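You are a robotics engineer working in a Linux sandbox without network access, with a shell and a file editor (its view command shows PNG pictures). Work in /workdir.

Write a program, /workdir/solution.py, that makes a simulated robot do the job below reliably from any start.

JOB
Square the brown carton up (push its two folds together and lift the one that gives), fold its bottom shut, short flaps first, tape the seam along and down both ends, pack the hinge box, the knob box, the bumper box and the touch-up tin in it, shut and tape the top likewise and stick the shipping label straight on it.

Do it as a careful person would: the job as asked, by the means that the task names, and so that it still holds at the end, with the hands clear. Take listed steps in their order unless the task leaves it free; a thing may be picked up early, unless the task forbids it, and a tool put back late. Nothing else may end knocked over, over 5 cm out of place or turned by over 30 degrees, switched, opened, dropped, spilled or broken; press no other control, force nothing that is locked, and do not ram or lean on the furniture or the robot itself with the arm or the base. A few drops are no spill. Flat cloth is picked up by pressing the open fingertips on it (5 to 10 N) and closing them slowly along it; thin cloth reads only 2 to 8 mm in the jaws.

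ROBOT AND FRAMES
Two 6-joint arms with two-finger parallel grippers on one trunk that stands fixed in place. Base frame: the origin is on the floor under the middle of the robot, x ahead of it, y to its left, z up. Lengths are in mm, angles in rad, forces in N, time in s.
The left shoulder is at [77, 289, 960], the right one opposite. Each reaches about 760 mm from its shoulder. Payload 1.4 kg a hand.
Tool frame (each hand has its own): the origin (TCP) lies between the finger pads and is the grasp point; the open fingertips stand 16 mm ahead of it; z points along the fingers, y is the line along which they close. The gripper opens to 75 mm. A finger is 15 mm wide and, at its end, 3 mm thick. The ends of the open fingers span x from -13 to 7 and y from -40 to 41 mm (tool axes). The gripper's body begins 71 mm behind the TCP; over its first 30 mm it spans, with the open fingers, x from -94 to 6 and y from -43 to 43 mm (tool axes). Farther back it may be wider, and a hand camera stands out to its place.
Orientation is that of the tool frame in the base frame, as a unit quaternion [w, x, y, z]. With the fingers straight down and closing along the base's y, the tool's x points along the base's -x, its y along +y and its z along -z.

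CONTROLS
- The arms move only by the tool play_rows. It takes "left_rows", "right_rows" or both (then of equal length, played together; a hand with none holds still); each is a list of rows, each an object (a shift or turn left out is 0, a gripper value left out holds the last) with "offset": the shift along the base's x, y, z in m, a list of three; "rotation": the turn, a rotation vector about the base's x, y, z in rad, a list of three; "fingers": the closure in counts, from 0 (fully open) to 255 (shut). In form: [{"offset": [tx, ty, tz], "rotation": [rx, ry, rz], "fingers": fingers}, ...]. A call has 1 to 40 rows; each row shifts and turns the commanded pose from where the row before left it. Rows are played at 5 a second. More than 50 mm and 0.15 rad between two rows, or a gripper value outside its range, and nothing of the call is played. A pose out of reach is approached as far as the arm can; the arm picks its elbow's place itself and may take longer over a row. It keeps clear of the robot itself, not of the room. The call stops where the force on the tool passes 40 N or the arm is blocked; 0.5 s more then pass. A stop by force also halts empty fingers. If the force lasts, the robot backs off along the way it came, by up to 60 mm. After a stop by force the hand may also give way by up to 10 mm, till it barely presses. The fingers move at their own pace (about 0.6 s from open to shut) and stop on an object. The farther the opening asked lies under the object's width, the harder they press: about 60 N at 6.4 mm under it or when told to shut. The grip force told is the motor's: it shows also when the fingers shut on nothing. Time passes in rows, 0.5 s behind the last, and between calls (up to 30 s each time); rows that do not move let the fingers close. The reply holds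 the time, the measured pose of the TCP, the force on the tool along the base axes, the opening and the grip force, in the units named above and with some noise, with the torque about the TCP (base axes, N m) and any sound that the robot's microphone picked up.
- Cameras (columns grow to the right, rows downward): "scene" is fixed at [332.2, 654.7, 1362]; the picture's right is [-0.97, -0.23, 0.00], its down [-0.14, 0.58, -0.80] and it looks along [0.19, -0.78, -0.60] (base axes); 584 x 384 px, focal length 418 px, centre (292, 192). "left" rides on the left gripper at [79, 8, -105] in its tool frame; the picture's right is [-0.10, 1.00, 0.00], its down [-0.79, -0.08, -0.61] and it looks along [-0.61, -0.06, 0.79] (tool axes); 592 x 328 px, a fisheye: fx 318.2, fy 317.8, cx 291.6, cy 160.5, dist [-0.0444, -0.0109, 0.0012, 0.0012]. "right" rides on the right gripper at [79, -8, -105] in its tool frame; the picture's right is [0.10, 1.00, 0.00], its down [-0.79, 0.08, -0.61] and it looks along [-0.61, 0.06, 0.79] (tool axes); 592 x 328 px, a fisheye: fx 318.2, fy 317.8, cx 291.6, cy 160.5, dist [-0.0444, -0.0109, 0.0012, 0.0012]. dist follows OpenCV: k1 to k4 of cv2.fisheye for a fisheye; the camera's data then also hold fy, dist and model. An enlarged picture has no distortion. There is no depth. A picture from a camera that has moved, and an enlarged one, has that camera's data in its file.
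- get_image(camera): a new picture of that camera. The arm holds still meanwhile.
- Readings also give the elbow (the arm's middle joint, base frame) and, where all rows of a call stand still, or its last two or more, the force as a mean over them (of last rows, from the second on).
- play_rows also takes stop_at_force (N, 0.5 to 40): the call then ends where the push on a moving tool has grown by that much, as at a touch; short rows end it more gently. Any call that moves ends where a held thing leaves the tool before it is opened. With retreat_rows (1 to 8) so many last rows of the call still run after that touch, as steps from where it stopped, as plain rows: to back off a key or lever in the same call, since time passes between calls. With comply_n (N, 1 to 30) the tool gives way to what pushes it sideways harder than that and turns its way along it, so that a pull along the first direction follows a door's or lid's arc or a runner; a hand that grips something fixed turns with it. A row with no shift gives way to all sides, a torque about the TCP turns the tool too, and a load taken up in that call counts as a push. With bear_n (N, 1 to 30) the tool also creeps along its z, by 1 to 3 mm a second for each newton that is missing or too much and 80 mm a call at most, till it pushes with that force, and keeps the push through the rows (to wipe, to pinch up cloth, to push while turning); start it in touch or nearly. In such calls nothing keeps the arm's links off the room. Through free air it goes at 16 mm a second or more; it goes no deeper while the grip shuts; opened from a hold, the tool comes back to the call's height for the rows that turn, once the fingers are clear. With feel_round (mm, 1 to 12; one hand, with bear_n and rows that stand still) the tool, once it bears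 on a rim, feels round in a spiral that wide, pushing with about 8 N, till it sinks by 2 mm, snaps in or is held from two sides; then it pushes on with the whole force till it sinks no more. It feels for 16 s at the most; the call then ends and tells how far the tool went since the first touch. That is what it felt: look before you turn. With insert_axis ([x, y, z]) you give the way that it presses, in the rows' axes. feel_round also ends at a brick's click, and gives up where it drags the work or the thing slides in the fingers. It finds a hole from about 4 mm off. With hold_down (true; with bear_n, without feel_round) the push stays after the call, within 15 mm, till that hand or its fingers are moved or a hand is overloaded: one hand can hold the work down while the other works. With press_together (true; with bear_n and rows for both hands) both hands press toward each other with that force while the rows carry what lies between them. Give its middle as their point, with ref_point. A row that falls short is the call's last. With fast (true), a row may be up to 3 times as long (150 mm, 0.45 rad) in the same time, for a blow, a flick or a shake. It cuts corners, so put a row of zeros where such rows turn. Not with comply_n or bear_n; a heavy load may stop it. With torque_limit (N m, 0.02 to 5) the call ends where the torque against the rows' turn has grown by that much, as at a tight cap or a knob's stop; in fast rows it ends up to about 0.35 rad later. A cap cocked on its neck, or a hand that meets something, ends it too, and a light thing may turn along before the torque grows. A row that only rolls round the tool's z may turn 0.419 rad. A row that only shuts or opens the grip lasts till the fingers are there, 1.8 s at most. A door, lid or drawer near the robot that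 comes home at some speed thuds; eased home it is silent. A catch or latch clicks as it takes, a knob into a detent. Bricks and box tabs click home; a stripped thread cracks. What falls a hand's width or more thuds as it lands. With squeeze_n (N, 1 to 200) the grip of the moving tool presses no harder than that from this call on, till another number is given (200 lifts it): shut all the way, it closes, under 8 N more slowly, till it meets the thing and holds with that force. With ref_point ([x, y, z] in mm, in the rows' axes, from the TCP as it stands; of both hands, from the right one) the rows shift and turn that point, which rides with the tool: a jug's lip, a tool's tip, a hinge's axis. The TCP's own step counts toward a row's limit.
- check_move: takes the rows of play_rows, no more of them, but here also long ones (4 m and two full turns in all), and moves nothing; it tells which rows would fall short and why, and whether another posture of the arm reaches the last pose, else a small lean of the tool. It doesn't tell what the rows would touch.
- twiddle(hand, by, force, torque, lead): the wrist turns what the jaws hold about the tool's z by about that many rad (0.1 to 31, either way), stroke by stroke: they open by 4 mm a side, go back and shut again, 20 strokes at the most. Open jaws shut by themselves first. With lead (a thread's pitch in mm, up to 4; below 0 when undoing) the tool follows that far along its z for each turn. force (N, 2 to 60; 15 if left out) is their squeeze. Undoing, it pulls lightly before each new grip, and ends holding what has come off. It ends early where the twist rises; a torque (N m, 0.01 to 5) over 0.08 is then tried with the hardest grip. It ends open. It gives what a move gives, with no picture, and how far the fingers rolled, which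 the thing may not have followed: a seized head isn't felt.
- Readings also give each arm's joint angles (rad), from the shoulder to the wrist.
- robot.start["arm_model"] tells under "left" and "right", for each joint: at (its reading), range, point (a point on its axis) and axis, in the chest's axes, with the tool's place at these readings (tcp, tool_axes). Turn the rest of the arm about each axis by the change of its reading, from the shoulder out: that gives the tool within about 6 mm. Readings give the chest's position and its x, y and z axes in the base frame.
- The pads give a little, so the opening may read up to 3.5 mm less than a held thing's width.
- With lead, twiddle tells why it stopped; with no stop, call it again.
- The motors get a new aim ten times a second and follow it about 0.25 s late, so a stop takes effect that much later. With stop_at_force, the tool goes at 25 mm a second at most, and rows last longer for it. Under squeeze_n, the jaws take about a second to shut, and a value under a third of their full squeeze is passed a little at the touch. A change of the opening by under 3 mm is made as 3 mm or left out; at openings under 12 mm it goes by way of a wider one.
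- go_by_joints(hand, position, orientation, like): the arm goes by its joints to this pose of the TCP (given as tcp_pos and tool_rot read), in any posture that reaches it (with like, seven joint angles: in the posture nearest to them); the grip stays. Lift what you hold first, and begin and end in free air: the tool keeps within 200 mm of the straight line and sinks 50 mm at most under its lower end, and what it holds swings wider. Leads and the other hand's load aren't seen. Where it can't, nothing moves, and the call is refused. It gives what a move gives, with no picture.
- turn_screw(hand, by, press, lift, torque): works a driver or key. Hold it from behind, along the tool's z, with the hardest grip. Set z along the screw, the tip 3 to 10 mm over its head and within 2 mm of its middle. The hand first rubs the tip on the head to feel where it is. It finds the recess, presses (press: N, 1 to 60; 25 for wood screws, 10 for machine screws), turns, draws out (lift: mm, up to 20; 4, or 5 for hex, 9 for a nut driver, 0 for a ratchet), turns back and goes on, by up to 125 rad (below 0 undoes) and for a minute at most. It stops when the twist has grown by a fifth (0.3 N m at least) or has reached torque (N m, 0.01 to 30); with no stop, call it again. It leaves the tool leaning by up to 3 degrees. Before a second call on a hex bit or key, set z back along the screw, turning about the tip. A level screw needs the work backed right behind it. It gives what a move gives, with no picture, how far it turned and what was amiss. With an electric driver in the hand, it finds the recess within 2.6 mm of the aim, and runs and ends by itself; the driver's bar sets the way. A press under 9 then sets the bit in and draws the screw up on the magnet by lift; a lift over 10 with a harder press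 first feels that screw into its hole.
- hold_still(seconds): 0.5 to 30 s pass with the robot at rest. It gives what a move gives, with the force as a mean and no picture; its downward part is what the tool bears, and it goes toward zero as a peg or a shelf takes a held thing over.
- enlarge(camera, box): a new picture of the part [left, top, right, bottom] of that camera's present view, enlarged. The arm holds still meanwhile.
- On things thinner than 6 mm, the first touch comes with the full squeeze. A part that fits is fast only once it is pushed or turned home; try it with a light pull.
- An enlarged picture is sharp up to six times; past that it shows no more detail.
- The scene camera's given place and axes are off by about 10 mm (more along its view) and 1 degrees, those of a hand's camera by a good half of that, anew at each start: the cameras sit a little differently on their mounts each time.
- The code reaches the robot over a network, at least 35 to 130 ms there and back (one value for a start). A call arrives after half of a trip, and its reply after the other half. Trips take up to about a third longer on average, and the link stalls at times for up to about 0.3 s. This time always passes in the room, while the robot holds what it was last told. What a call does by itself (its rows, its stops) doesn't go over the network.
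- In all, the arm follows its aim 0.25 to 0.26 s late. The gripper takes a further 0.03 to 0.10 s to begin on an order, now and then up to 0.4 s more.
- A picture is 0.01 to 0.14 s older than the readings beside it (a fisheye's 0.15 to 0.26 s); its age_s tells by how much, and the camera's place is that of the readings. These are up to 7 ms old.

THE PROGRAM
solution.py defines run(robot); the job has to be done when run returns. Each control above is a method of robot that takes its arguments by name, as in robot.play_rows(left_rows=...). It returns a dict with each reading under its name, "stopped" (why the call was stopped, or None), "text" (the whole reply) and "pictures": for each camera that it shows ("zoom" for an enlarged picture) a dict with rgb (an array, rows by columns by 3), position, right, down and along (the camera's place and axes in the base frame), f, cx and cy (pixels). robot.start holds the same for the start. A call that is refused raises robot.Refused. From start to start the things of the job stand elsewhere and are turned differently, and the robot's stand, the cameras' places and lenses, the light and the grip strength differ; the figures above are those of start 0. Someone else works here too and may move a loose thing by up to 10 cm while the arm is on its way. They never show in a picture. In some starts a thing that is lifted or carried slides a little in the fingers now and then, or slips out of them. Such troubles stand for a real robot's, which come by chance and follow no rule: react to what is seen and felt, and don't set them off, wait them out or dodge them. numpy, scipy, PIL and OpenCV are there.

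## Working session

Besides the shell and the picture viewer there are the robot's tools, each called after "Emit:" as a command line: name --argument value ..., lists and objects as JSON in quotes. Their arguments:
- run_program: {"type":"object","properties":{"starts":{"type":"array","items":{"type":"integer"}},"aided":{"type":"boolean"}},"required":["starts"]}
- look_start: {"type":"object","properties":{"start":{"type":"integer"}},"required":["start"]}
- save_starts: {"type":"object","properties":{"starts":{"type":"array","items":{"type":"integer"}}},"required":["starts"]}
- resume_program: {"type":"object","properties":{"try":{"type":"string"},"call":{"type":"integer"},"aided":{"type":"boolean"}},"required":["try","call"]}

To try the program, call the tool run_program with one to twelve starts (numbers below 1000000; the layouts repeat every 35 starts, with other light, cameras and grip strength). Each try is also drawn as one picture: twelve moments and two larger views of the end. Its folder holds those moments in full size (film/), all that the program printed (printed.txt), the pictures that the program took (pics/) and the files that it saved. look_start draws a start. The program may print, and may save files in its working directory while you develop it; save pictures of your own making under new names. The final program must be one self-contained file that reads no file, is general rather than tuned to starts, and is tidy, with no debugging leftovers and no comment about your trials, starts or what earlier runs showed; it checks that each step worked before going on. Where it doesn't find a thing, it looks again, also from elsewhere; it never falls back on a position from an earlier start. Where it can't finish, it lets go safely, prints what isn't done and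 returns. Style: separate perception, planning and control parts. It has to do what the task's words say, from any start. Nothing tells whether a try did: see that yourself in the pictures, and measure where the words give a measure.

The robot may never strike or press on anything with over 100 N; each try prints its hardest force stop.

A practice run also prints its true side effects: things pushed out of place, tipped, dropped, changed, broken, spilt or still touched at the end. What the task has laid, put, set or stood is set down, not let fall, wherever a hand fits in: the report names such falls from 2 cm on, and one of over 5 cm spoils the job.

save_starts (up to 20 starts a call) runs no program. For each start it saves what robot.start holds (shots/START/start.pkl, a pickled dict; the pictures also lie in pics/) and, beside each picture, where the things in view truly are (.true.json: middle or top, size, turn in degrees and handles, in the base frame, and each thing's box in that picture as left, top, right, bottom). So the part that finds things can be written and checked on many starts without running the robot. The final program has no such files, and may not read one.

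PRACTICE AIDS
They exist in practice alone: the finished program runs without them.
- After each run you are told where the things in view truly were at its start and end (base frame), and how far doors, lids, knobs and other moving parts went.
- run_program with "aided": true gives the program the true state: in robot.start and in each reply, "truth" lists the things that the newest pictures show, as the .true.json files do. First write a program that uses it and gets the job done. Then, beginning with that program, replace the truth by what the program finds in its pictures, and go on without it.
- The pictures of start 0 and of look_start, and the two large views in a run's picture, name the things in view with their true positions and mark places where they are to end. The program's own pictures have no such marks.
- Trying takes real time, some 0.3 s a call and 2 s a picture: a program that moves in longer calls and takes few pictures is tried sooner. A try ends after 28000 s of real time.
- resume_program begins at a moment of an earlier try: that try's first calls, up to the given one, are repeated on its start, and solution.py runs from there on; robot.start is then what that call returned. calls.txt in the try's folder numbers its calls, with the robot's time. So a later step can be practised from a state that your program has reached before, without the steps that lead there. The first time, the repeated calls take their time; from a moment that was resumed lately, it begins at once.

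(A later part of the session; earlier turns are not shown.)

```bash
cd /workdir; for s in 8 12 17; do echo "#### $s"; grep -E "==|ERROR|Failure|STOP" runs/067_start$s/log.txt | cut -c1-200; tail -12 runs/067_start$s/log.txt | cut -c1-220; done
```

```text
#### 8
== 1 survey  at call 71 t119.0 cpu 19 real 213
== 2 gather_goods  at call 94 t163.7 cpu 20 real 270
== 3 park_gun  at call 107 t183.5 cpu 20 real 299
== 4 slide_flat_carton  at call 107 t183.5 cpu 20 real 299
== 5 square_up  at call 137 t243.3 cpu 21 real 395
== 6 roll_over [(0, 0, 25), 24, 876.7] at call 152 t290.9 cpu 24 real 468
== 7 short_flaps  at call 166 t340.6 cpu 31 real 549
== 8 turn_to ['tape', 45] at call 181 t379.2 cpu 37 real 609
== 9 long_flaps  at call 195 t420.5 cpu 38 real 670
== 10 turn_to ['tape', 25] at call 208 t451.9 cpu 40 real 716
  STOP 226 stopped in row 37 (left hand): the arm was blocked; the commanded pose is now the measured one
ERROR 0, in tape_seam
    raise Failure("an arm was held up on its way")
<run_path>.Failure: an arm was held up on its way
  File "solution.py", line 1281, in travel
    self.play({hand: [Aim(pose, fingers=fingers) for pose in path + [goal]]}, {})
    ~~~~~~~~~^^^^^^^^^^^^^^^^^^^^^^^^^^^^^^^^^^^^^^^^^^^^^^^^^^^^^^^^^^^^^^^^^^^^
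  File "solution.py", line 2044, in play
    ok=_play(self,aims,options); r=self.robot
  File "solution.py", line 1211, in play
    self.send(rows, options)
    ~~~~~~~~~^^^^^^^^^^^^^^^
  File "solution.py", line 1241, in send
    raise Failure("an arm was held up on its way")
<run_path>.Failure: an arm was held up on its way

#### 12
== 1 survey  at call 71 t117.2 cpu 19 real 214
== 2 gather_goods  at call 155 t248.8 cpu 21 real 405
== 3 park_gun  at call 167 t266.6 cpu 22 real 433
== 4 slide_flat_carton  at call 197 t332.8 cpu 25 real 533
== 5 square_up  at call 227 t394.7 cpu 27 real 637
== 6 roll_over [(0, 0, 25), 24, 876.7] at call 242 t437.7 cpu 30 real 700
== 7 short_flaps  at call 255 t484.6 cpu 37 real 780
== 8 turn_to ['tape', 45] at call 269 t520.9 cpu 43 real 838
== 9 long_flaps  at call 282 t560.0 cpu 44 real 894
== 10 turn_to ['tape', 25] at call 297 t592.8 cpu 46 real 941
ERROR Traceback (most recent call last):
    raise Failure("the carton does not look as it should")
<run_path>.Failure: the carton does not look as it should
    steps(job)
    ~~~~~^^^^^
  File "solution.py", line 2075, in steps
    step,*a=STEPS[job.step]; step(job,*a); job.step+=1; probe(); save(f'{job.step} {step.__name__} {a or ""}')
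                             ~~~~^^^^^^^^
  File "solution.py", line 1985, in tape
    find_carton(job)
    ~~~~~~~~~~~^^^^^
  File "solution.py", line 1446, in find_carton
    raise Failure("the carton does not look as it should")
<run_path>.Failure: the carton does not look as it should

#### 17
== 1 survey  at call 71 t119.7 cpu 19 real 211
ERROR Traceback (most recent call last):
    raise Failure(f"the {name} was missed")
<run_path>.Failure: the bumper box was missed
    step,*a=STEPS[job.step]; step(job,*a); job.step+=1; probe(); save(f'{job.step} {step.__name__} {a or ""}')
                             ~~~~^^^^^^^^
  File "solution.py", line 1854, in gather_goods
    (relocate_good if method is GoodsPlanner.relocation else drag_good)(job, name, *plan)
    ~~~~~~~~~~~~~~~~~~~~~~~~~~~~~~~~~~~~~~~~~~~~~~~~~~~~~~~~~~~~~~~~~~~^^^^^^^^^^^^^^^^^^
  File "solution.py", line 1825, in relocate_good
    take_good(job, name, grip, hold)
    ~~~~~~~~~^^^^^^^^^^^^^^^^^^^^^^^
  File "solution.py", line 1806, in take_good
    raise Failure(f"the {name} was missed")
<run_path>.Failure: the bumper box was missed
```

```bash
cd /workdir; cat src/00_base.py src/20_things.py src/50_control.py
```

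```text
"""Erect, tape, pack, close and label a carton with two soft arms."""
import contextlib
import copy
import functools
import itertools

import cv2
import numpy as np
from scipy import ndimage
from scipy.spatial.distance import cdist
from scipy.spatial.transform import Rotation, Slerp

# ----------------------------------------------------------------------------
# Geometry
# ----------------------------------------------------------------------------

EX, EY, EZ = np.eye(3)


class Failure(Exception):
    """A step did not work and could not be put right."""


def vec(*values):
    return np.array(values, float)


def unit(v):
    v = np.asarray(v, float)
    return v / np.linalg.norm(v)


def cross(a, b):
    return a[..., [1, 2, 0]] * b[..., [2, 0, 1]] - a[..., [2, 0, 1]] * b[..., [1, 2, 0]]


def turn(rotvec):
    return cv2.Rodrigues(np.array(rotvec, float))[0]


def turn_vector(matrix):
    return Rotation.from_matrix(matrix).as_rotvec()


def rx(degrees):
    return turn(EX * np.radians(degrees))


def ry(degrees):
    return turn(EY * np.radians(degrees))


def rz(degrees):
    return turn(EZ * np.radians(degrees))


def sind(degrees):
    return np.sin(np.radians(degrees))


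def cosd(degrees):
    return np.cos(np.radians(degrees))


def wrap(degrees, period=360.0):
    return (degrees + period / 2) % period - period / 2


class Pose:
    """A rigid frame: origin p (mm) and axes R (columns)."""

    def __init__(self, p=(0, 0, 0), R=None):
        self.p = np.array(p, float)
        self.R = np.eye(3) if R is None else np.array(R, float)

    def __matmul__(self, other):
        return Pose(self.p + self.R @ other.p, self.R @ other.R)

    def __call__(self, points):
        return np.asarray(points, float) @ self.R.T + self.p

    def inverse(self):
        return Pose(-self.R.T @ self.p, self.R.T)

    def shifted(self, offset):
        return Pose(self.p + offset, self.R)

    def blend(self, other, t):
        return Pose(self.p + t * (other.p - self.p), turn(t * turn_vector(other.R @ self.R.T)) @ self.R)

    def gap(self, other):
        """Distance (mm) and angle (rad) to another frame."""
        return np.linalg.norm(other.p - self.p), np.linalg.norm(turn_vector(other.R @ self.R.T))

    @property
    def yaw(self):
        return np.degrees(np.arctan2(self.R[1, 0], self.R[0, 0]))


def axes(z, y):
    """Tool axes with the fingers along z, closing as nearly as may be along y."""
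    z = unit(z)
    y = unit(np.asarray(y, float) - z * np.dot(y, z))
    return np.column_stack([cross(y, z), y, z])


# ----------------------------------------------------------------------------
# Models of the things
# ----------------------------------------------------------------------------

TABLE = 740.0
LENGTH, WIDTH, WALL, FLAP, CARD = 240.0, 170.0, 101.4, 86.0, 3.7
SLOT = 3.5
FLAT = 2.1
FAR, LEFT, NEAR, RIGHT = range(4)
END, FLANK, LID = LENGTH / 2 + CARD, WIDTH / 2 + CARD, (WALL + CARD) / 2
ON_FLAPS, ON_WALL, ON_BOTTOM = TABLE + WALL / 2 + FLAP, TABLE + FLANK, TABLE + LID
FLOOR = TABLE + 2 * CARD
ROLL, ROLLER, ROLLER_RADIUS = vec(37.5, 9.3, 1.7), vec(141, -50, 0), 12.0
LEAFLET, LEAFLET_LEAN, CLUTTER_HEIGHT = (100, 420, 297), 27.0, 45.0
LABEL, FEEDER = (114, 76, 0.5), (118, 120, 75)
GOODS = {"hinge box": (85, 52, 45), "knob box": (75, 52, 50), "bumper box": (70, 45, 28), "touch-up tin": (54, 54, 36)}


def block(pose, size):
    """A box as a solid: its middle, followed by the half edges that span it."""
    return np.vstack([pose.p, (pose.R * np.asarray(size) / 2).T])


def drum(pose, radius, height):
    """A cylinder about the pose's z as a solid."""
    angles = np.arange(10) * np.pi / 10
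    edges = radius * np.pi / 20 * np.column_stack([np.cos(angles), np.sin(angles), 0 * angles])
    return np.vstack([pose.p, np.vstack([edges, EZ * height / 2]) @ pose.R.T])


def standing(x, y, yaw, z):
    return Pose((x, y, z), rz(yaw))


class Look:
    """How a thing shows in pictures: its colours, what it is seen against, and its solids.

    Its frame lies at a height, and it looks the same again after a turn by the period (degrees).
    """

    def __init__(self, colours, backdrop, solids=(), height=TABLE, period=180):
        self.colours, self.backdrop, self.solids, self.height, self.period = colours, backdrop, solids, height, period

    def at(self, pose):
        return [np.vstack([pose(solid[0]), solid[1:] @ pose.R.T]) for solid in self.solids]


LOOKS = {name: Look([colour], ["plain", "card"], [block(Pose(), GOODS[name])], TABLE + GOODS[name][2] / 2)
         for name, colour in (("hinge box", "blue"), ("knob box", "green"), ("bumper box", "yellow"))}
LOOKS["touch-up tin"] = Look(["red"], ["plain", "card", "blue"], [drum(Pose((0, 0, 13.5)), 27, 9)], TABLE + 18, 10)
LOOKS["carton"] = Look(["card"], ["plain"])
LOOKS["label"] = Look(["white"], ["table", "dark"], [block(Pose(), LABEL)], TABLE + FEEDER[2])
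LOOKS["tape gun"] = Look(["tape", "red"], ["plain"], height=TABLE + 29, period=360,
                         solids=[drum(Pose(ROLL), 53, 47), block(Pose((-87.6, -17, 0.7)), (128, 20, 27))])

# The boxes that a thing takes up, in its own frame.
BULK = {name: [(Pose(), size)] for name, size in GOODS.items()}
BULK["label"] = [(Pose((26, 0, -FEEDER[2] / 2)), FEEDER), (Pose(), LABEL)]
BULK["tape gun"] = [(Pose((-88, -17, 0)), (130, 24, 30)), (Pose(ROLL), (104, 104, 58)),
                    (Pose((115, -32, 0), rz(-35)), (84, 44, 58))]


def bulk(name, pose):
    return [(pose @ part, size) for part, size in BULK[name]]


def gun_spheres():
    """The tape gun's bulk in its own frame, whose x runs from the handle to the head."""
    roll = [(32 + 28 * cosd(angle), 7 + 28 * sind(angle), 0, 32) for angle in range(0, 360, 60)]
    head = [(100, -25, 0, 30), (*ROLLER[:2], 16, 14), (*ROLLER[:2], -16, 14)]
    return np.vstack([spheres_along((-145, -16, 0), (-35, -16, 0), 18, 5), roll, head])


def box_spheres(size):
    """Spheres that about fill a box."""
    return np.array([(*(np.multiply(corner, np.subtract(size, 22)) / 2), 14)
                     for corner in itertools.product((-1, 0, 1), (-1, 1), (-1, 1))])


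def carton_panels(pose, corner=90.0, bottom=(0, 0, 0, 0), top=(0, 0, 0, 0)):
    """Pose and size of the four walls, then the bottom and the top flaps; long and short ones alternate.

    The carton's x runs along its long walls and its z from bottom to top; corner is the angle at the two folds.
    """
    short = vec(cosd(corner), sind(corner), 0)
    walls, flaps = [], {-1: [], 1: []}
    for index, (middle, along) in enumerate(((-short * WIDTH / 2, EX), (EX * LENGTH / 2, short),
                                             (short * WIDTH / 2, -EX), (-EX * LENGTH / 2, -short))):
        span, height = (WIDTH, WALL - 2 * CARD) if index % 2 else (LENGTH, WALL)
        inward = vec(-along[1], along[0], 0)
        middle = middle - inward * CARD / 2
        walls.append((pose @ Pose(middle, np.column_stack([along, inward, EZ])), (span, CARD, height)))
        for end, angle in ((-1, bottom[index]), (1, top[index])):
            up = cosd(angle) * EZ + end * sind(angle) * inward
            normal = cosd(angle) * inward - end * sind(angle) * EZ
            flap = Pose(middle + end * (EZ * height + up * FLAP) / 2, np.column_stack([along, normal, up]))
            flaps[end].append((pose @ flap, (span - 2 * SLOT, CARD, FLAP)))
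    return walls + flaps[-1] + flaps[1]


class Carton:
    """The carton's pose and the angles (degrees) of its corners and of the flaps at its lower and upper end."""

    def __init__(self, pose, corner=90.0, lower=(0, 0, 0, 0), upper=(0, 0, 0, 0)):
        self.pose, self.corner, self.lower, self.upper = pose, corner, vec(*lower), vec(*upper)

    def panels(self):
        return carton_panels(self.pose, self.corner, self.lower, self.upper)

    def solids(self):
        return np.array([block(*panel) for panel in self.panels])

    @property
    def hull(self):
        """The box round the whole carton."""
        solids = self.moved(Pose()).solids
        spans = np.abs(solids[:, 1:]).sum(1)
        low, high = (solids[:, 0] - spans).min(0), (solids[:, 0] + spans).max(0)
        return self.pose @ Pose((low + high) / 2), high - low

    def moved(self, pose):
        return Carton(pose, self.corner, self.lower, self.upper)

    def nudged(self, x, y, yaw):
        return self.moved(Pose(self.pose.p + (x, y, 0), rz(yaw) @ self.pose.R))

    def righted(self):
        """The same carton; if it stands on its head, with its frame turned over."""
        if self.pose.R[2, 2] > -0.5:
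            return self
        order = [NEAR, LEFT, FAR, RIGHT]
        return Carton(self.pose @ Pose(R=rx(180)), 180 - self.corner, self.upper[order], self.lower[order])

    def folded(self, angles):
        return Carton(self.pose, self.corner, self.lower, [angles.get(k, self.upper[k]) for k in range(4)])

    def on_flap(self, flap, radius, along):
        """A point on an upper flap's outer face, and the way in which it folds."""
        pose = self.panels[8 + flap][0]
        return pose((along, -CARD / 2, radius - FLAP / 2)), pose.R[:, 1]

    def flap_angle(self, flap, point):
        """The angle at which an upper flap touches a point."""
        _, inward, up = self.folded({flap: 0}).panels[8 + flap][0].inverse()(point) + EZ * FLAP / 2
        return np.degrees(np.arctan2(inward, up))


def lying_carton(x, y, yaw, corner=FLAT):
    """A carton on a long wall, whose middle is at x, y; the yaw is that of the way to the fold that lies free."""
    R = rz(yaw) @ rx(90)
    middle = vec(x, y, TABLE + CARD) + R @ vec(cosd(corner), sind(corner), 0) * WIDTH / 2
    return Carton(Pose(middle, R @ rz(180)), corner)


# ----------------------------------------------------------------------------
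# Control
# ----------------------------------------------------------------------------

class Aim:
    """Where a tool is to be, with what force it is to push there, and how its fingers are to stand."""

    def __init__(self, pose, force=(0, 0, 0), fingers=None):
        self.pose, self.force, self.fingers = pose, np.array(force, float), fingers

    def blend(self, other, t):
        return Aim(self.pose.blend(other.pose, t), self.force + t * (other.force - self.force), other.fingers)


class Arm:
    """One arm's readings and command, which leads the aim by the joints' friction and give."""

    def __init__(self, hand, reply):
        self.hand = hand
        self.build = Build(hand)
        self.prepare((0, 0, TIP), 75)
        self.release()
        self.read(reply)
        self.restart()

    def read(self, reply):
        w, x, y, z = reply[self.hand + "_tool_rot"]
        self.reading = Pose(reply[self.hand + "_tcp_pos"], Rotation.from_quat([x, y, z, w]).as_matrix())
        self.q = arm_joints(self.hand, self.reading)[0]
        self.width = reply[self.hand + "_width"]
        self.force = np.array(reply[self.hand + "_ft_force"], float)

    def restart(self):
        """Go on from where the arm is, as the robot does at the start and after a stop."""
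        self.command, self.sense, self.trim = self.reading, np.zeros(6), np.zeros(6)
        self.aim, self.lost = Aim(self.pose), False

    def rebuild(self, errors):
        before = self.pose
        self.build = Build(self.hand, errors)
        self.aim = Aim(self.pose @ before.inverse() @ self.aim.pose)

    @property
    def torques(self):
        """What the gears bear (N m)."""
        return weight_torques(self.hand, self.q) - JOINT_STIFFNESS * (arm_joints(self.hand, self.command)[0] - self.q)

    @property
    def pose(self):
        return self.build.tool(self.q, self.torques)

    @property
    def push(self):
        """The force (N) at the contact, judged by how far the joints trail their command."""
        friction = self.sense * (JOINT_LAG + JOINT_LAG_PER_NM * np.abs(self.torques))
        effort = JOINT_STIFFNESS * (arm_joints(self.hand, self.command)[0] - self.q - friction)
        effort -= joint_torques(self.hand, self.q, self.load[0], self.load[1] * EZ)
        levers = joint_torques(self.hand, self.q, self.contact, np.eye(3))
        doubt = JOINT_STIFFNESS * JOINT_LAG
        return np.linalg.lstsq(levers / doubt[:, None], effort / doubt, rcond=None)[0]

    @property
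    def lead(self):
        """How far (mm) the command lies from what will be read once the aim is reached."""
        q = self.build.joints(self.aim.pose)[0] - self.build.twist(self.torques)
        return self.command_for(self.aim).gap(arm_chain(self.hand, q)[0])[0]

    def slacken(self):
        """Take the command back where it lies unusually far ahead; tells whether it did."""
        if self.lead < np.clip(6 * np.linalg.norm(self.aim.force), 48, 90):
            return False
        self.sense = np.zeros(6)
        self.aim = Aim(self.aim.pose, self.aim.force * min(1, 100 / self.lead))
        return True

    @property
    def point(self):
        """Where the contact is."""
        return self.pose(self.contact)

    def prepare(self, contact, opening):
        """Choose the point of the tool that is to touch next, and the opening with which the hand travels."""
        self.contact, self.opening = vec(*contact), opening

    def touching(self, point, R):
        """The tool pose that has the contact at a point."""
        return Pose(point, R) @ Pose(-self.contact)

    def hold(self, thing, spheres, weight):
        """Note that the hand holds a thing, whose pose is given in the tool frame."""
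        self.held, self.load = (placed(thing, spheres),), (thing.p, weight)

    def release(self):
        self.held, self.load = (), (vec(0, 0, 0), 0.0)

    @property
    def spheres(self):
        return placed(self.build.seat, arm_spheres(self.hand, self.build.joints(self.pose)[0], self.width, self.held))

    def spheres_at(self, q):
        return placed(self.build.seat, arm_spheres(self.hand, q, self.width if self.held else self.opening, self.held))

    def joints_for(self, pose):
        q, margin = self.build.joints(pose)
        if margin < -0.05:
            raise Failure(f"the {self.hand} hand cannot reach {pose.p.round()}")
        return q

    def command_for(self, aim):
        """Advance to the next aim and give the pose to command for it."""
        q = self.joints_for(aim.pose)
        self.sense = np.clip(self.sense + (q - self.build.joints(self.aim.pose)[0]) / 0.003, -1, 1)
        self.aim = aim
        weight = weight_torques(self.hand, q)
        effort = (joint_torques(self.hand, q, self.contact, aim.force)
                  + joint_torques(self.hand, q, self.load[0], self.load[1] * EZ))
        lead = self.sense * (JOINT_LAG + JOINT_LAG_PER_NM * np.abs(effort - weight)) + effort / JOINT_STIFFNESS
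        q = q + lead + self.trim - self.build.twist(weight - JOINT_STIFFNESS * lead)
        q = np.clip(q, JOINT_RANGE[:, 0] + 0.03, JOINT_RANGE[:, 1] - 0.03)
        q[2] = max(q[2], FOREARM_BEND + 0.2)
        return arm_chain(self.hand, q)[0]

    def correct(self):
        """Lead the joints on by what they still lack."""
        lack = self.build.joints(self.aim.pose)[0] - self.build.joints(self.pose)[0]
        self.trim = np.clip(self.trim + 0.9 * lack * (self.sense == np.sign(lack)), -0.03, 0.03)
        self.sense = np.where(np.abs(lack) > 0.002, np.sign(lack), self.sense)


class Hands:
    """Moves both arms along aims."""

    def __init__(self, robot):
        self.robot = robot
        self.arms = {hand: Arm(hand, robot.start) for hand in SIDE}
        self.left, self.right = self.arms["left"], self.arms["right"]

    def __getitem__(self, hand):
        return self.arms[hand]

    def move(self, speed=180.0, rest=0, options=None, **paths):
        """Take each named hand through its aims (or poses) at a speed in mm/s; paths run in step."""
        paths = {hand: [a if isinstance(a, Aim) else Aim(a) for a in (path if isinstance(path, list) else [path])]
                 for hand, path in paths.items()}
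        rows = {hand: [] for hand in paths}
        last = {hand: self[hand].aim for hand in paths}
        for index in range(max(map(len, paths.values()))):
            goals = {hand: path[min(index, len(path) - 1)] for hand, path in paths.items()}
            count = 1
            for hand, goal in goals.items():
                distance, angle = last[hand].pose.gap(goal.pose)
                push = np.linalg.norm(goal.force - last[hand].force)
                count = max(count, 5 * max(distance, 250 * angle, 3 * push) / speed, angle / 0.135)
            count = int(np.ceil(count - 1e-6))
            for hand, goal in goals.items():
                rows[hand] += [last[hand].blend(goal, (k + 1) / count) for k in range(count)]
            last = goals
        if speed > 55:
            for hand, aims in rows.items():
                before = ([self[hand].aim] + aims)[-2]
                aims[-1:] = [before.blend(aims[-1], share) for share in (0.6, 0.88, 1)]
        self.play({hand: aims + [aims[-1]] * rest for hand, aims in rows.items()}, options or {})

    def play(self, aims, options):
        """Play one aim a row. No call may end with a command far ahead, since that counts as a blocked arm."""
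        steps, rows = [dict(zip(aims, together)) for together in zip(*aims.values())], []
        for step in steps:
            rows += self.rows_to(step)
            if len(rows) > 32 or step is steps[-1]:
                if step is not steps[-1]:
                    rows += self.rows_to(step) * 2
                linger = self.rows_to(step)
                if any([self[hand].slacken() for hand in step]):
                    rows += linger + self.rows_to({hand: self[hand].aim for hand in step})
                self.send(rows, options)
                rows = []

    def rows_to(self, aims):
        """The rows that take the hands on to their next aims."""
        commands = {hand: self[hand].command_for(aim) for hand, aim in aims.items()}
        gaps = np.array([self[hand].command.gap(command) for hand, command in commands.items()])
        parts = int(max(1, np.ceil((gaps / (49.0, 0.149)).max())))
        row = {}
        for hand, command in commands.items():
            arm = self[hand]
            row[hand] = {"offset": ((command.p - arm.command.p) / parts / 1000).tolist(),
                         "rotation": (turn_vector(command.R @ arm.command.R.T) / parts).tolist()}
            if aims[hand].fingers is not None:
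                row[hand]["fingers"] = int(np.clip(round(255 * (1 - aims[hand].fingers / 75)), 0, 255))
            arm.command = command
        return [row] * parts

    def send(self, rows, options):
        for first in range(0, len(rows), 40):
            batch = {hand + "_rows": [row[hand] for row in rows[first:first + 40]] for hand in rows[0]}
            reply = self.robot.play_rows(**batch, **options)
            for arm in self.arms.values():
                arm.read(reply)
            if reply["stopped"] or "out of reach" in reply["text"]:
                for hand in SIDE if reply["stopped"] else rows[0]:
                    self[hand].restart()
                    if not reply["stopped"]:
                        self.take_over(hand)
                    self[hand].lost = True
                raise Failure("an arm was held up on its way")

    def take_over(self, hand):
        """Get to know an arm's command again after a call that was cut short."""
        arm = self[hand]
        x, y, z, w = Rotation.from_matrix(arm.reading.R).as_quat().tolist()
        arm.restart()
        with contextlib.suppress(self.robot.Refused):
            arm.read(self.robot.go_by_joints(hand=hand, position=arm.reading.p.tolist(), orientation=[w, x, y, z]))

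    def wait(self, seconds):
        reply = self.robot.hold_still(seconds=seconds)
        for arm in self.arms.values():
            arm.read(reply)

    def settle(self, *hands, within=1.5):
        """Bring free hands to their aims more exactly."""
        self.wait(0.5)
        for _ in range(3):
            off = [hand for hand in hands if np.linalg.norm(
                self[hand].pose(self[hand].contact) - self[hand].aim.pose(self[hand].contact)) > within]
            if not off:
                return
            for hand in off:
                self[hand].correct()
            self.play({hand: [self[hand].aim] * 2 for hand in off}, {})

    def travel(self, hand, goal, obstacles, speed=230.0):
        """Take a hand to a pose along a way that keeps clear of the obstacles and the other arm."""
        arm = self[hand]
        way = find_way(arm, self[OTHER[hand]].spheres, obstacles,
                       arm.build.joints(arm.aim.pose)[0], arm.joints_for(goal))
        poses = [arm.build.seat @ arm_chain(hand, q)[0] for q in way]
        steps = [max(np.multiply(a.gap(b), (1, 340))) for a, b in zip(poses, poses[1:])]
        along = np.cumsum(np.r_[0, np.maximum(steps, 1e-3)])
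        strides = np.cumsum([0.5] + [1] * int(along[-1] * 5 / speed - 0.8) + [0.7, 0.4, 0.2])
        marks = np.interp(strides[:-1] / strides[-1] * along[-1], along, range(len(poses)))
        path = [poses[int(mark)].blend(poses[int(mark) + 1], mark % 1) for mark in marks] + [goal]
        arm.trim = np.zeros(6)
        fingers = None if arm.held else arm.opening
        self.play({hand: [Aim(pose, fingers=fingers) for pose in path + [goal]]}, {})
        if arm.lost and not arm.held:
            self.wait(0.5)
            self.take_over(hand)
            self.move(60, **{hand: goal})

    def grip(self, squeeze=200.0, **widths):
        """Set the opening (mm) of the named hands."""
        aims = {hand: [Aim(self[hand].aim.pose, self[hand].aim.force, width)] * 3 for hand, width in widths.items()}
        self.play(aims, {"squeeze_n": squeeze})
```

```bash
cd /workdir; cat src/60_job.py src/62_square.py src/63_carry.py src/65_flaps.py
```

```text
# ----------------------------------------------------------------------------
# The job
# ----------------------------------------------------------------------------

SURVEY = {"left": [(0.6, 0.34, 1.73, 1.25, 1.26, 0.25), (-0.47, 0.4, 2.34, 0.97, 0.55, 1.07),
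                   (0.35, -0.03, 1.05, 1.14, 1.19, 1.76), (0.6, -0.22, 2.32, 0.59, 2.11, -0.25),
                   (0.47, 0.46, 1.67, 1.36, 2.2, -1.28), (0.33, 0.17, 2.08, 0.23, 1.17, -1.85),
                   (-0.16, 0.32, 1.7, 1.14, 1.34, -1.42), (-0.36, 0.01, 1.32, 1.27, 1.83, -1.03)],
          "right": [(-0.16, -0.13, 2.57, 0.03, 0.38, 1.82), (0.46, 1.12, 0.93, 1.39, 0.45, 1.79),
                    (-0.35, 0.34, 2.4, 1.16, 0.47, 0.67), (0.78, 0.45, 1.67, 1.12, 1.83, 0.46),
                    (0.58, -0.11, 1.57, 0.72, 2.22, -0.9), (0.8, 0.5, 1.77, 0.78, 2.04, -1.66),
                    (0.12, 0.32, 1.92, 0.57, 0.86, -1.27), (-0.32, 0.71, 1.41, 1.21, 0.6, -1.81)]}
OVERVIEW = {"left": [(400, 450, (-10, 0, 380)), (640, 150, (-220, 50, 380))],
            "right": [(570, -170, (-150, -30, 370)), (600, -400, (-110, 20, 370)), (370, -450, (-10, 20, 380))]}
REST = {"left": (-1.0, -0.25, 1.75, 1.3, 1.4, -0.3), "right": (-0.1, -0.25, 1.75, 1.3, 1.5, -0.1)}


class Job:
    """What the steps share: the hands, and where the things are."""

    def __init__(self, robot):
        self.robot, self.hands = robot, Hands(robot)
        self.fixed = [(Pose((600, 0, TABLE)), (900, 1500, 170)), (Pose((760, 250, 900), ry(20)), (150, 700, 500))]
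        self.things, self.packed = {}, {}
        self.carton = self.edge = self.left_edge = self.places = self.reserved = self.gun_home = None

    def surroundings(self, without=None):
        """The boxes of all that stands on the table, but for the carton."""
        return self.fixed + [box for name, pose in self.things.items() if name != without for box in bulk(name, pose)]

    def boxes(self, carton=None):
        carton = carton or self.carton
        return self.surroundings() + (carton.panels if carton else [])

    def travel(self, hand, goal):
        self.hands.travel(hand, goal, self.boxes())

    def tuned(self, paths, cartons, size):
        return tuned(self.hands, paths, [self.boxes(carton) for carton in cartons], size)

    def leaned(self, paths, cartons):
        return leaned(self.hands, paths, [self.boxes(carton) for carton in cartons])

    def take_posture(self, hand, q):
        self.hands[hand].opening = 75
        self.travel(hand, self.hands[hand].build.seat @ arm_chain(hand, q)[0])

    def rest(self, hand):
        self.take_posture(hand, REST[hand])

    def look(self, hand):
        """A picture from where a hand is."""
        self.hands.wait(0.5)
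        arm, view = self.hands[hand], View(self.robot.get_image(camera=hand)["pictures"][hand], hand)
        view.posture, view.width = (arm.q, arm.torques), arm.width
        view.blockers = self.hands[OTHER[hand]].spheres + (0, 0, 0, 12)
        view.ride(arm.build, 6 if self.carton else 22)
        return view

    def look_at(self, hand, target, offset):
        """A hand's picture of a target, taken from about an offset away."""
        arm = self.hands[hand]
        contact, opening = arm.contact, arm.opening
        arm.prepare((0, 0, 150), 75)
        self.travel(hand, vantage(arm, target, vec(*offset), self.hands[OTHER[hand]].spheres, self.boxes()))
        arm.prepare(contact, opening)
        return self.look(hand)


def survey(job):
    """Look at the table from many postures, to learn how the arms are built and where the things are."""
    views = []
    job.rest("right")
    for hand in SIDE:
        for q in SURVEY[hand]:
            job.take_posture(hand, q)
            views.append(job.look(hand))
        views += [job.look_at(hand, vec(x, y, TABLE), offset) for x, y, offset in OVERVIEW[hand]]
        job.rest(hand)
        views.append(job.look(hand))
    place = guess_flat_carton(views)
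    if place is None:
        raise Failure("no flat carton is to be seen")
    place, errors, misfit = calibrate(views, place)
    log("CAL", place, misfit)
    if misfit > 2:
        raise Failure("the pictures of the carton do not agree")
    for hand in SIDE:
        job.hands[hand].rebuild(errors[hand])
    for view in views:
        view.ride(job.hands[view.camera].build, 6)
    job.carton = lying_carton(*place)
    map_table(job, views)


def map_table(job, views):
    """Note where the things and the table's edges are, and choose the places to work at."""
    for name in BULK:
        pose = locate(views, LOOKS[name])
        hand = "left" if name == "tape gun" else "right"
        for x, y in itertools.product((420, 680), (400, 150)) if pose is None else ():
            views.append(job.look_at(hand, vec(x, SIDE[hand] * y, TABLE), (200 - x / 2, 0, 340)))
        pose = pose or locate(views, LOOKS[name]) or locate(views[-4:], LOOKS[name])
        if pose is None:
            raise Failure(f"the {name} is not to be seen")
        job.things[name] = pose
    steps = light_steps(views) * clear_of(job.carton.panels)
    job.edge, job.left_edge = find_table(steps)
    foot = find_leaflet(steps, job.edge)
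    job.fixed = [(foot @ Pose(R=ry(LEAFLET_LEAN)) @ Pose(np.multiply(LEAFLET, (0.5, 0, 0.5))), LEAFLET)]
    job.fixed += find_clutter(views, job.edge, job.boxes())
    job.places, job.reserved = work_places(job.edge, job.things["tape gun"].p, foot.p)


def search(job, hand, name):
    """Find a thing again round where it was, from above and if need be from the sides."""
    last, look, views = job.things[name], LOOKS[name], []
    for shift in ((0, 0, 0), (0, 90, 0), (0, -90, 0), (-90, 0, 0)):
        views.append(job.look_at(hand, last.p + shift, (200 - last.p[0] / 2, 0, 310)))
        pose = locate(views, look, np.linalg.norm(GRID - last.p[:2], axis=2) < 60 + 70 * len(views))
        if pose:
            job.things[name] = standing(*pose.p[:2], last.yaw + wrap(pose.yaw - last.yaw, look.period), pose.p[2])
            return job.things[name]
    raise Failure(f"the {name} is not to be found")


def approach(job, hand, name, tool):
    """Take a hand to a pose by a thing, and give the thing's exact pose as it is seen from there."""
    def unmoved(seen):
        return max(np.divide(seen.gap(planned), (15, 0.25))) < 1

    planned = job.things[name]
    job.travel(hand, planned @ tool)
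    pose, share = refine([job.look(hand)], LOOKS[name], planned)
    log("   APP", name, pose and (pose.p - planned.p, round(pose.yaw - planned.yaw, 1)), round(share, 2))
    if pose is None or not unmoved(pose):
        pose = search(job, hand, name)
        if not unmoved(pose):
            raise Failure(f"the {name} has been moved")
        job.travel(hand, pose @ tool)
    job.things[name] = pose
    return pose


def find_carton(job, *others):
    """Look at the carton from both sides; tells whether it is as expected, rather than like one of the others."""
    views = []
    for offset in ((-70, 260, 330), (-170, 130, 370)):
        views += [job.look_at(hand, job.carton.pose.p, np.multiply(offset, (1, side, 1))) for hand, side in SIDE.items()]
        cartons, shares = zip(*[fit_carton(views, carton) for carton in (job.carton, *others)])
        if max(shares) > 0.6:
            job.carton = cartons[np.argmax(shares)]
            return np.argmax(shares) == 0
    raise Failure("the carton does not look as it should")


def pointing(hand, point):
    """Tool axes that lean away from the shoulder, the more the farther off a point is."""
    x, y, _ = point - SHOULDER * (1, -SIDE[hand], 1)
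    return rz(np.degrees(np.arctan2(y, x))) @ ry(-np.interp(np.hypot(x, y), (400, 700), (10, 62))) @ DOWN


def slide_flat_carton(job):
    """Draw the flat carton to where it is opened, with a fingertip of each hand pressed on it."""
    hands, goal = job.hands, lying_carton(*job.places["flat"], -90).pose
    for _ in range(5):
        if max(np.divide(job.carton.pose.gap(goal), (16, 0.1))) < 1:
            return
        route = flat_route(job)
        across = route[2].pose.R.T @ EY
        paths = {}
        for hand, side in SIDE.items():
            hands[hand].prepare((3, 0, TIP), 0)
            points = [carton.pose(105 * side * across) + 5 * EZ for carton in route]
            paths[hand] = [hands[hand].touching(point, pointing(hand, point)) for point in points]
        paths = job.leaned(paths, route)
        for hand, path in paths.items():
            job.travel(hand, path[0].shifted(30 * EZ))
        hands.move(60, **{hand: [path[0]] + [Aim(pose, -5 * EZ) for pose in path] for hand, path in paths.items()})
        hands.move(60, **{hand: [path[-1], path[-1].shifted(35 * EZ)] for hand, path in paths.items()})
        job.carton = route[-1]
        find_carton(job, route[0])
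    raise Failure("the flat carton does not slide into place")


class Folds:
    """Aims for the left hand at the fold that stays down and for the right hand at the one that rises."""

    def __init__(self, job):
        self.hands, self.yaw = job.hands, job.carton.pose.yaw - 180
        self.start = job.carton.panels[NEAR][0].p[:2]
        self.slide = rz(self.yaw)[:2, 0] * (self.start[1] - job.places["turn"][1] + 10)
        job.hands.left.prepare((-1, -3, TIP), 0)
        job.hands.right.prepare((-1, 10, TIP), 14)

    def place(self, angle):
        """The lower wall's x, y and yaw; it is slid toward the right hand while the carton opens."""
        return *self.start + self.slide * np.interp(angle, (55, 105), (0, 1)), self.yaw

    def aim(self, hand, angle, point, tilt, force):
        frame = standing(*self.place(angle), TABLE + CARD) @ Pose(R=rz(90))
        return Aim(frame @ self.hands[hand].touching(point, rx(tilt) @ DOWN), frame.R @ force)

    def staying(self, angle, push=0, press=0, aside=0, up=0):
        tilt = np.interp(angle, (30, 60, 108), (25, 28, 52))
        height = 6 * sind(tilt) - CARD + up + np.interp(angle, (35, 55), (0, 10))
        return self.aim("left", angle, (0, LENGTH / 2 + aside, height), -tilt, (0, -push, -press))

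    def rising(self, angle, push=0, press=0, aside=0, up=0):
        point = vec(0, -LENGTH / 2 - WIDTH * cosd(angle) - aside, WIDTH * sind(angle) + up)
        force = push * unit(LENGTH / 2 * EY - point) - press * EZ
        return self.aim("right", angle, point, np.interp(angle, (10, 90), (30, 12)), force)

    def open(self, *angles):
        pushes = np.interp(angles, (12, 35), (11, 4))
        presses = np.interp(angles, (30, 45), (3, 0))
        self.hands.move(70, left=list(map(self.staying, angles, 0.8 * pushes, presses)),
                        right=list(map(self.rising, angles, pushes)))

    @property
    def rise(self):
        return self.hands.right.point[2] - TABLE - CARD


def square_up(job):
    """Push the carton's two folds together, lift the one that gives, and press it over till it stays square."""
    hands, folds = job.hands, Folds(job)
    staying, rising = folds.staying, folds.rising
    job.travel("left", staying(FLAT, aside=8, up=60).pose)
    job.travel("right", rising(FLAT, aside=8, up=60).pose)
    hands.move(100, left=staying(FLAT, aside=8, up=12), right=rising(FLAT, aside=8, up=12))
    hands.settle(*SIDE)
    hands.move(40, rest=2, left=staying(FLAT, press=2, aside=8), right=rising(FLAT, press=2, aside=8))
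    hands.move(30, rest=2, left=staying(FLAT, 2, 2), right=rising(FLAT, 2, 1.5))
    hands.move(30, rest=2, left=staying(FLAT, 6, 4), right=rising(FLAT, 7, 1))
    for push in (7, 10, 13):
        hands.move(40, rest=1, left=staying(7, 0.8 * push, 4), right=rising(7, push))
        log("  POP", push, folds.rise, hands.left.point - hands.right.point)
        probe()
    for angles in ((12,), (18,), (25, 35), (45, 55, 65), (75, 85, 95), (102, 108)):
        folds.open(*angles)
        log("  POP", angles, folds.rise, hands.left.point - hands.right.point)
        probe()
    hands.move(60, right=rising(110, 1, 6.5))
    hands.move(100, left=[staying(108, aside=50, up=40), staying(108, aside=120, up=160)])
    hands.move(60, right=[rising(angle, 1, 4.5) for angle in (120, 130, 138, 146)])
    hands.wait(7)
    probe()
    hands.move(80, right=[rising(135, 0, 3), rising(120, 0, 2), rising(105, 0, 1), rising(92), rising(90, aside=40, up=20)])
    flat, job.carton = job.carton, lying_carton(*folds.place(146), 90)
    if not find_carton(job, flat):
        raise Failure("the carton has not opened")


def carry(job, paths, cartons, axis, force):
    """Clamp the carton along one of its axes between both hands' fingertips and take it through some places."""
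    hands = job.hands
    aims = {hand: [Aim(pose, -SIDE[hand] * force * carton.pose.R @ axis) for pose, carton in zip(path, cartons)]
            for hand, path in paths.items()}

    def off(aim, gap):
        return aim.pose.shifted(-gap * unit(aim.force))

    for hand, path in aims.items():
        job.travel(hand, off(path[0], 28))
    hands.move(60, **{hand: off(path[0], 10) for hand, path in aims.items()})
    hands.settle(*SIDE, within=3)
    hands.move(40, **{hand: [path[0].pose, path[0]] for hand, path in aims.items()})
    hands.move(100, **{hand: path[1:-1] for hand, path in aims.items()})
    hands.move(45, **{hand: [path[-1]] * 3 + [path[-1].pose, off(path[-1], 30)] for hand, path in aims.items()})
    job.carton = cartons[-1]


def tumble(job, grip, tilt, height):
    """Roll the carton forward by a quarter turn; grip is the way from its middle to where its ends are held."""
    start = Pose(job.carton.pose.p, rz(wrap(job.carton.pose.yaw - 90, 180)))
    end = Pose((*job.places["turn"], height), ry(90))
    frames = [start]
    for share in (0, 0.25, 0.5, 0.75, 1):
        frame = start.blend(end, share)
        frame.p[2] = TABLE + 22 + (start.p[2] - TABLE) * cosd(90 * share) + (height - TABLE) * sind(90 * share)
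        frames.append(frame)
    frames.append(end)
    cartons = [job.carton.moved(frame @ start.inverse() @ job.carton.pose) for frame in frames]

    def paths(numbers):
        spin, *tilts = vec(24, tilt, tilt) + np.degrees(numbers)
        return {hand: [frame @ job.hands[hand].touching(grip + side * END * EY,
                                                        ry(spin) @ rz(side * lean) @ rx(-90 * side) @ DOWN)
                       for frame in frames] for (hand, side), lean in zip(SIDE.items(), tilts)}

    for hand in SIDE:
        job.hands[hand].prepare((4, 0, TIP), 45)
    carry(job, job.tuned(paths, cartons, 3), cartons, EX * np.sign(job.carton.pose.R[1, 0]), 6)


def shift_carton(job, place, yaw):
    """Slide the standing carton to a place and a yaw, by its ends or, when it points far ahead, by its sides."""
    start = job.carton.pose
    lag = len(job.packed) * (0.016 * (yaw - start.yaw) + 0.4 * np.sign(yaw - start.yaw))
    end = standing(*place, yaw + lag, start.p[2])
    cartons = [job.carton.moved(start.blend(end, share).shifted(lift * EZ))
               for share, lift in ((0, 0), (0.02, 4), (0.33, 4), (0.67, 4), (0.95, 4), (1, 0))]
    by_ends = min(start.yaw, yaw) > 40

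    def grip(hand, pose):
        side = SIDE[hand]
        if by_ends:
            return pose((side * (END + 2), 0, 25)), rz(0.7 * (pose.yaw - 90)) @ rx(-27 * side) @ ry(-10 - 10 * side)
        return pose((0, side * (FLANK + 2), 25)), pose.R @ rx(-27 * side) @ ry(19 * side - 19)

    paths = {}
    for hand in SIDE:
        job.hands[hand].prepare((3, 0, TIP), 0)
        grips = [grip(hand, carton.pose) for carton in cartons]
        paths[hand] = [job.hands[hand].touching(point, R @ DOWN) for point, R in grips]
    carry(job, job.leaned(paths, cartons), cartons, EX if by_ends else EY, 4 + 0.5 * len(job.packed))


def fold_pair(job, flaps, angles, radius, along, leans, torque):
    """Fold two facing upper flaps with closed fingertips, and hold them till their creases have set.

    Each hand has its flap and the tool's axes, in the carton's frame, at some of the angles.
    """
    hands, carton = job.hands, job.carton
    cartons = [carton.folded({flap: max(angle, carton.upper[flap]) for flap in flaps.values()}) for angle in angles]
    paths, pushes = {}, {}
    for hand, flap in flaps.items():
        keys = leans[hand]
        turns = Slerp(list(keys), Rotation.from_matrix(list(keys.values())))(np.clip(angles, min(keys), max(keys)))
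        points, ways = zip(*[carton.folded({flap: angle}).on_flap(flap, radius, SIDE[hand] * along) for angle in angles])
        paths[hand] = [hands[hand].touching(point, carton.pose.R @ R @ DOWN) for point, R in zip(points, turns.as_matrix())]
        pushes[hand] = [way * 1000 * torque / radius * np.clip((angle - carton.upper[flap]) / 20, 0, 1)
                        for way, angle in zip(ways, angles)]
    paths = job.leaned(paths, cartons)
    for hand, path in paths.items():
        job.travel(hand, path[0])
    hands.settle(*SIDE, within=3)
    hands.move(90, **{hand: list(map(Aim, path, pushes[hand])) for hand, path in paths.items()})
    hands.wait(8)
    reached = {flap: carton.flap_angle(flap, hands[hand].point) for hand, flap in flaps.items()}
    log("  FOLD", reached)
    free = np.searchsorted(angles, 0.3 * min(reached.values()))
    hands.move(110, **{hand: path[free:][::-1] for hand, path in paths.items()})
    job.carton = carton.folded({flap: 0.6 * angle for flap, angle in reached.items()})
    return min(reached.values())


def fold_short_flaps(job):
    """Press the short flaps so far in that they stay level."""
    leans = {}
    for hand, side in SIDE.items():
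        job.hands[hand].prepare((-1, 0, TIP), 0)
        leans[hand] = {angle: rz(-90) @ rx(-side * tilt) @ ry(pitch)
                       for angle, tilt, pitch in ((0, 55, -15), (90, 20, 0), (135, 2, 8))}
    angles = [-20, 0, 20, 45, 70, 95, 120, 140, 157]
    return fold_pair(job, {"left": LEFT, "right": RIGHT}, angles, 54, 33, leans, 0.2) > 140


def crease_long_flaps(job):
    """Lay the long flaps down on the short ones; they spring back to stand half shut."""
    for hand in SIDE:
        job.hands[hand].prepare((3, 0, TIP), 0)
    leans = {"left": {0: rx(-50), 90: rx(-35)}, "right": {0: rx(30) @ ry(-38), 90: rx(25) @ ry(-25)}}
    return fold_pair(job, {"left": NEAR, "right": FAR}, [-15, 0, 15, 30, 50, 70, 92], 68, 0, leans, 0.48) > 80
```

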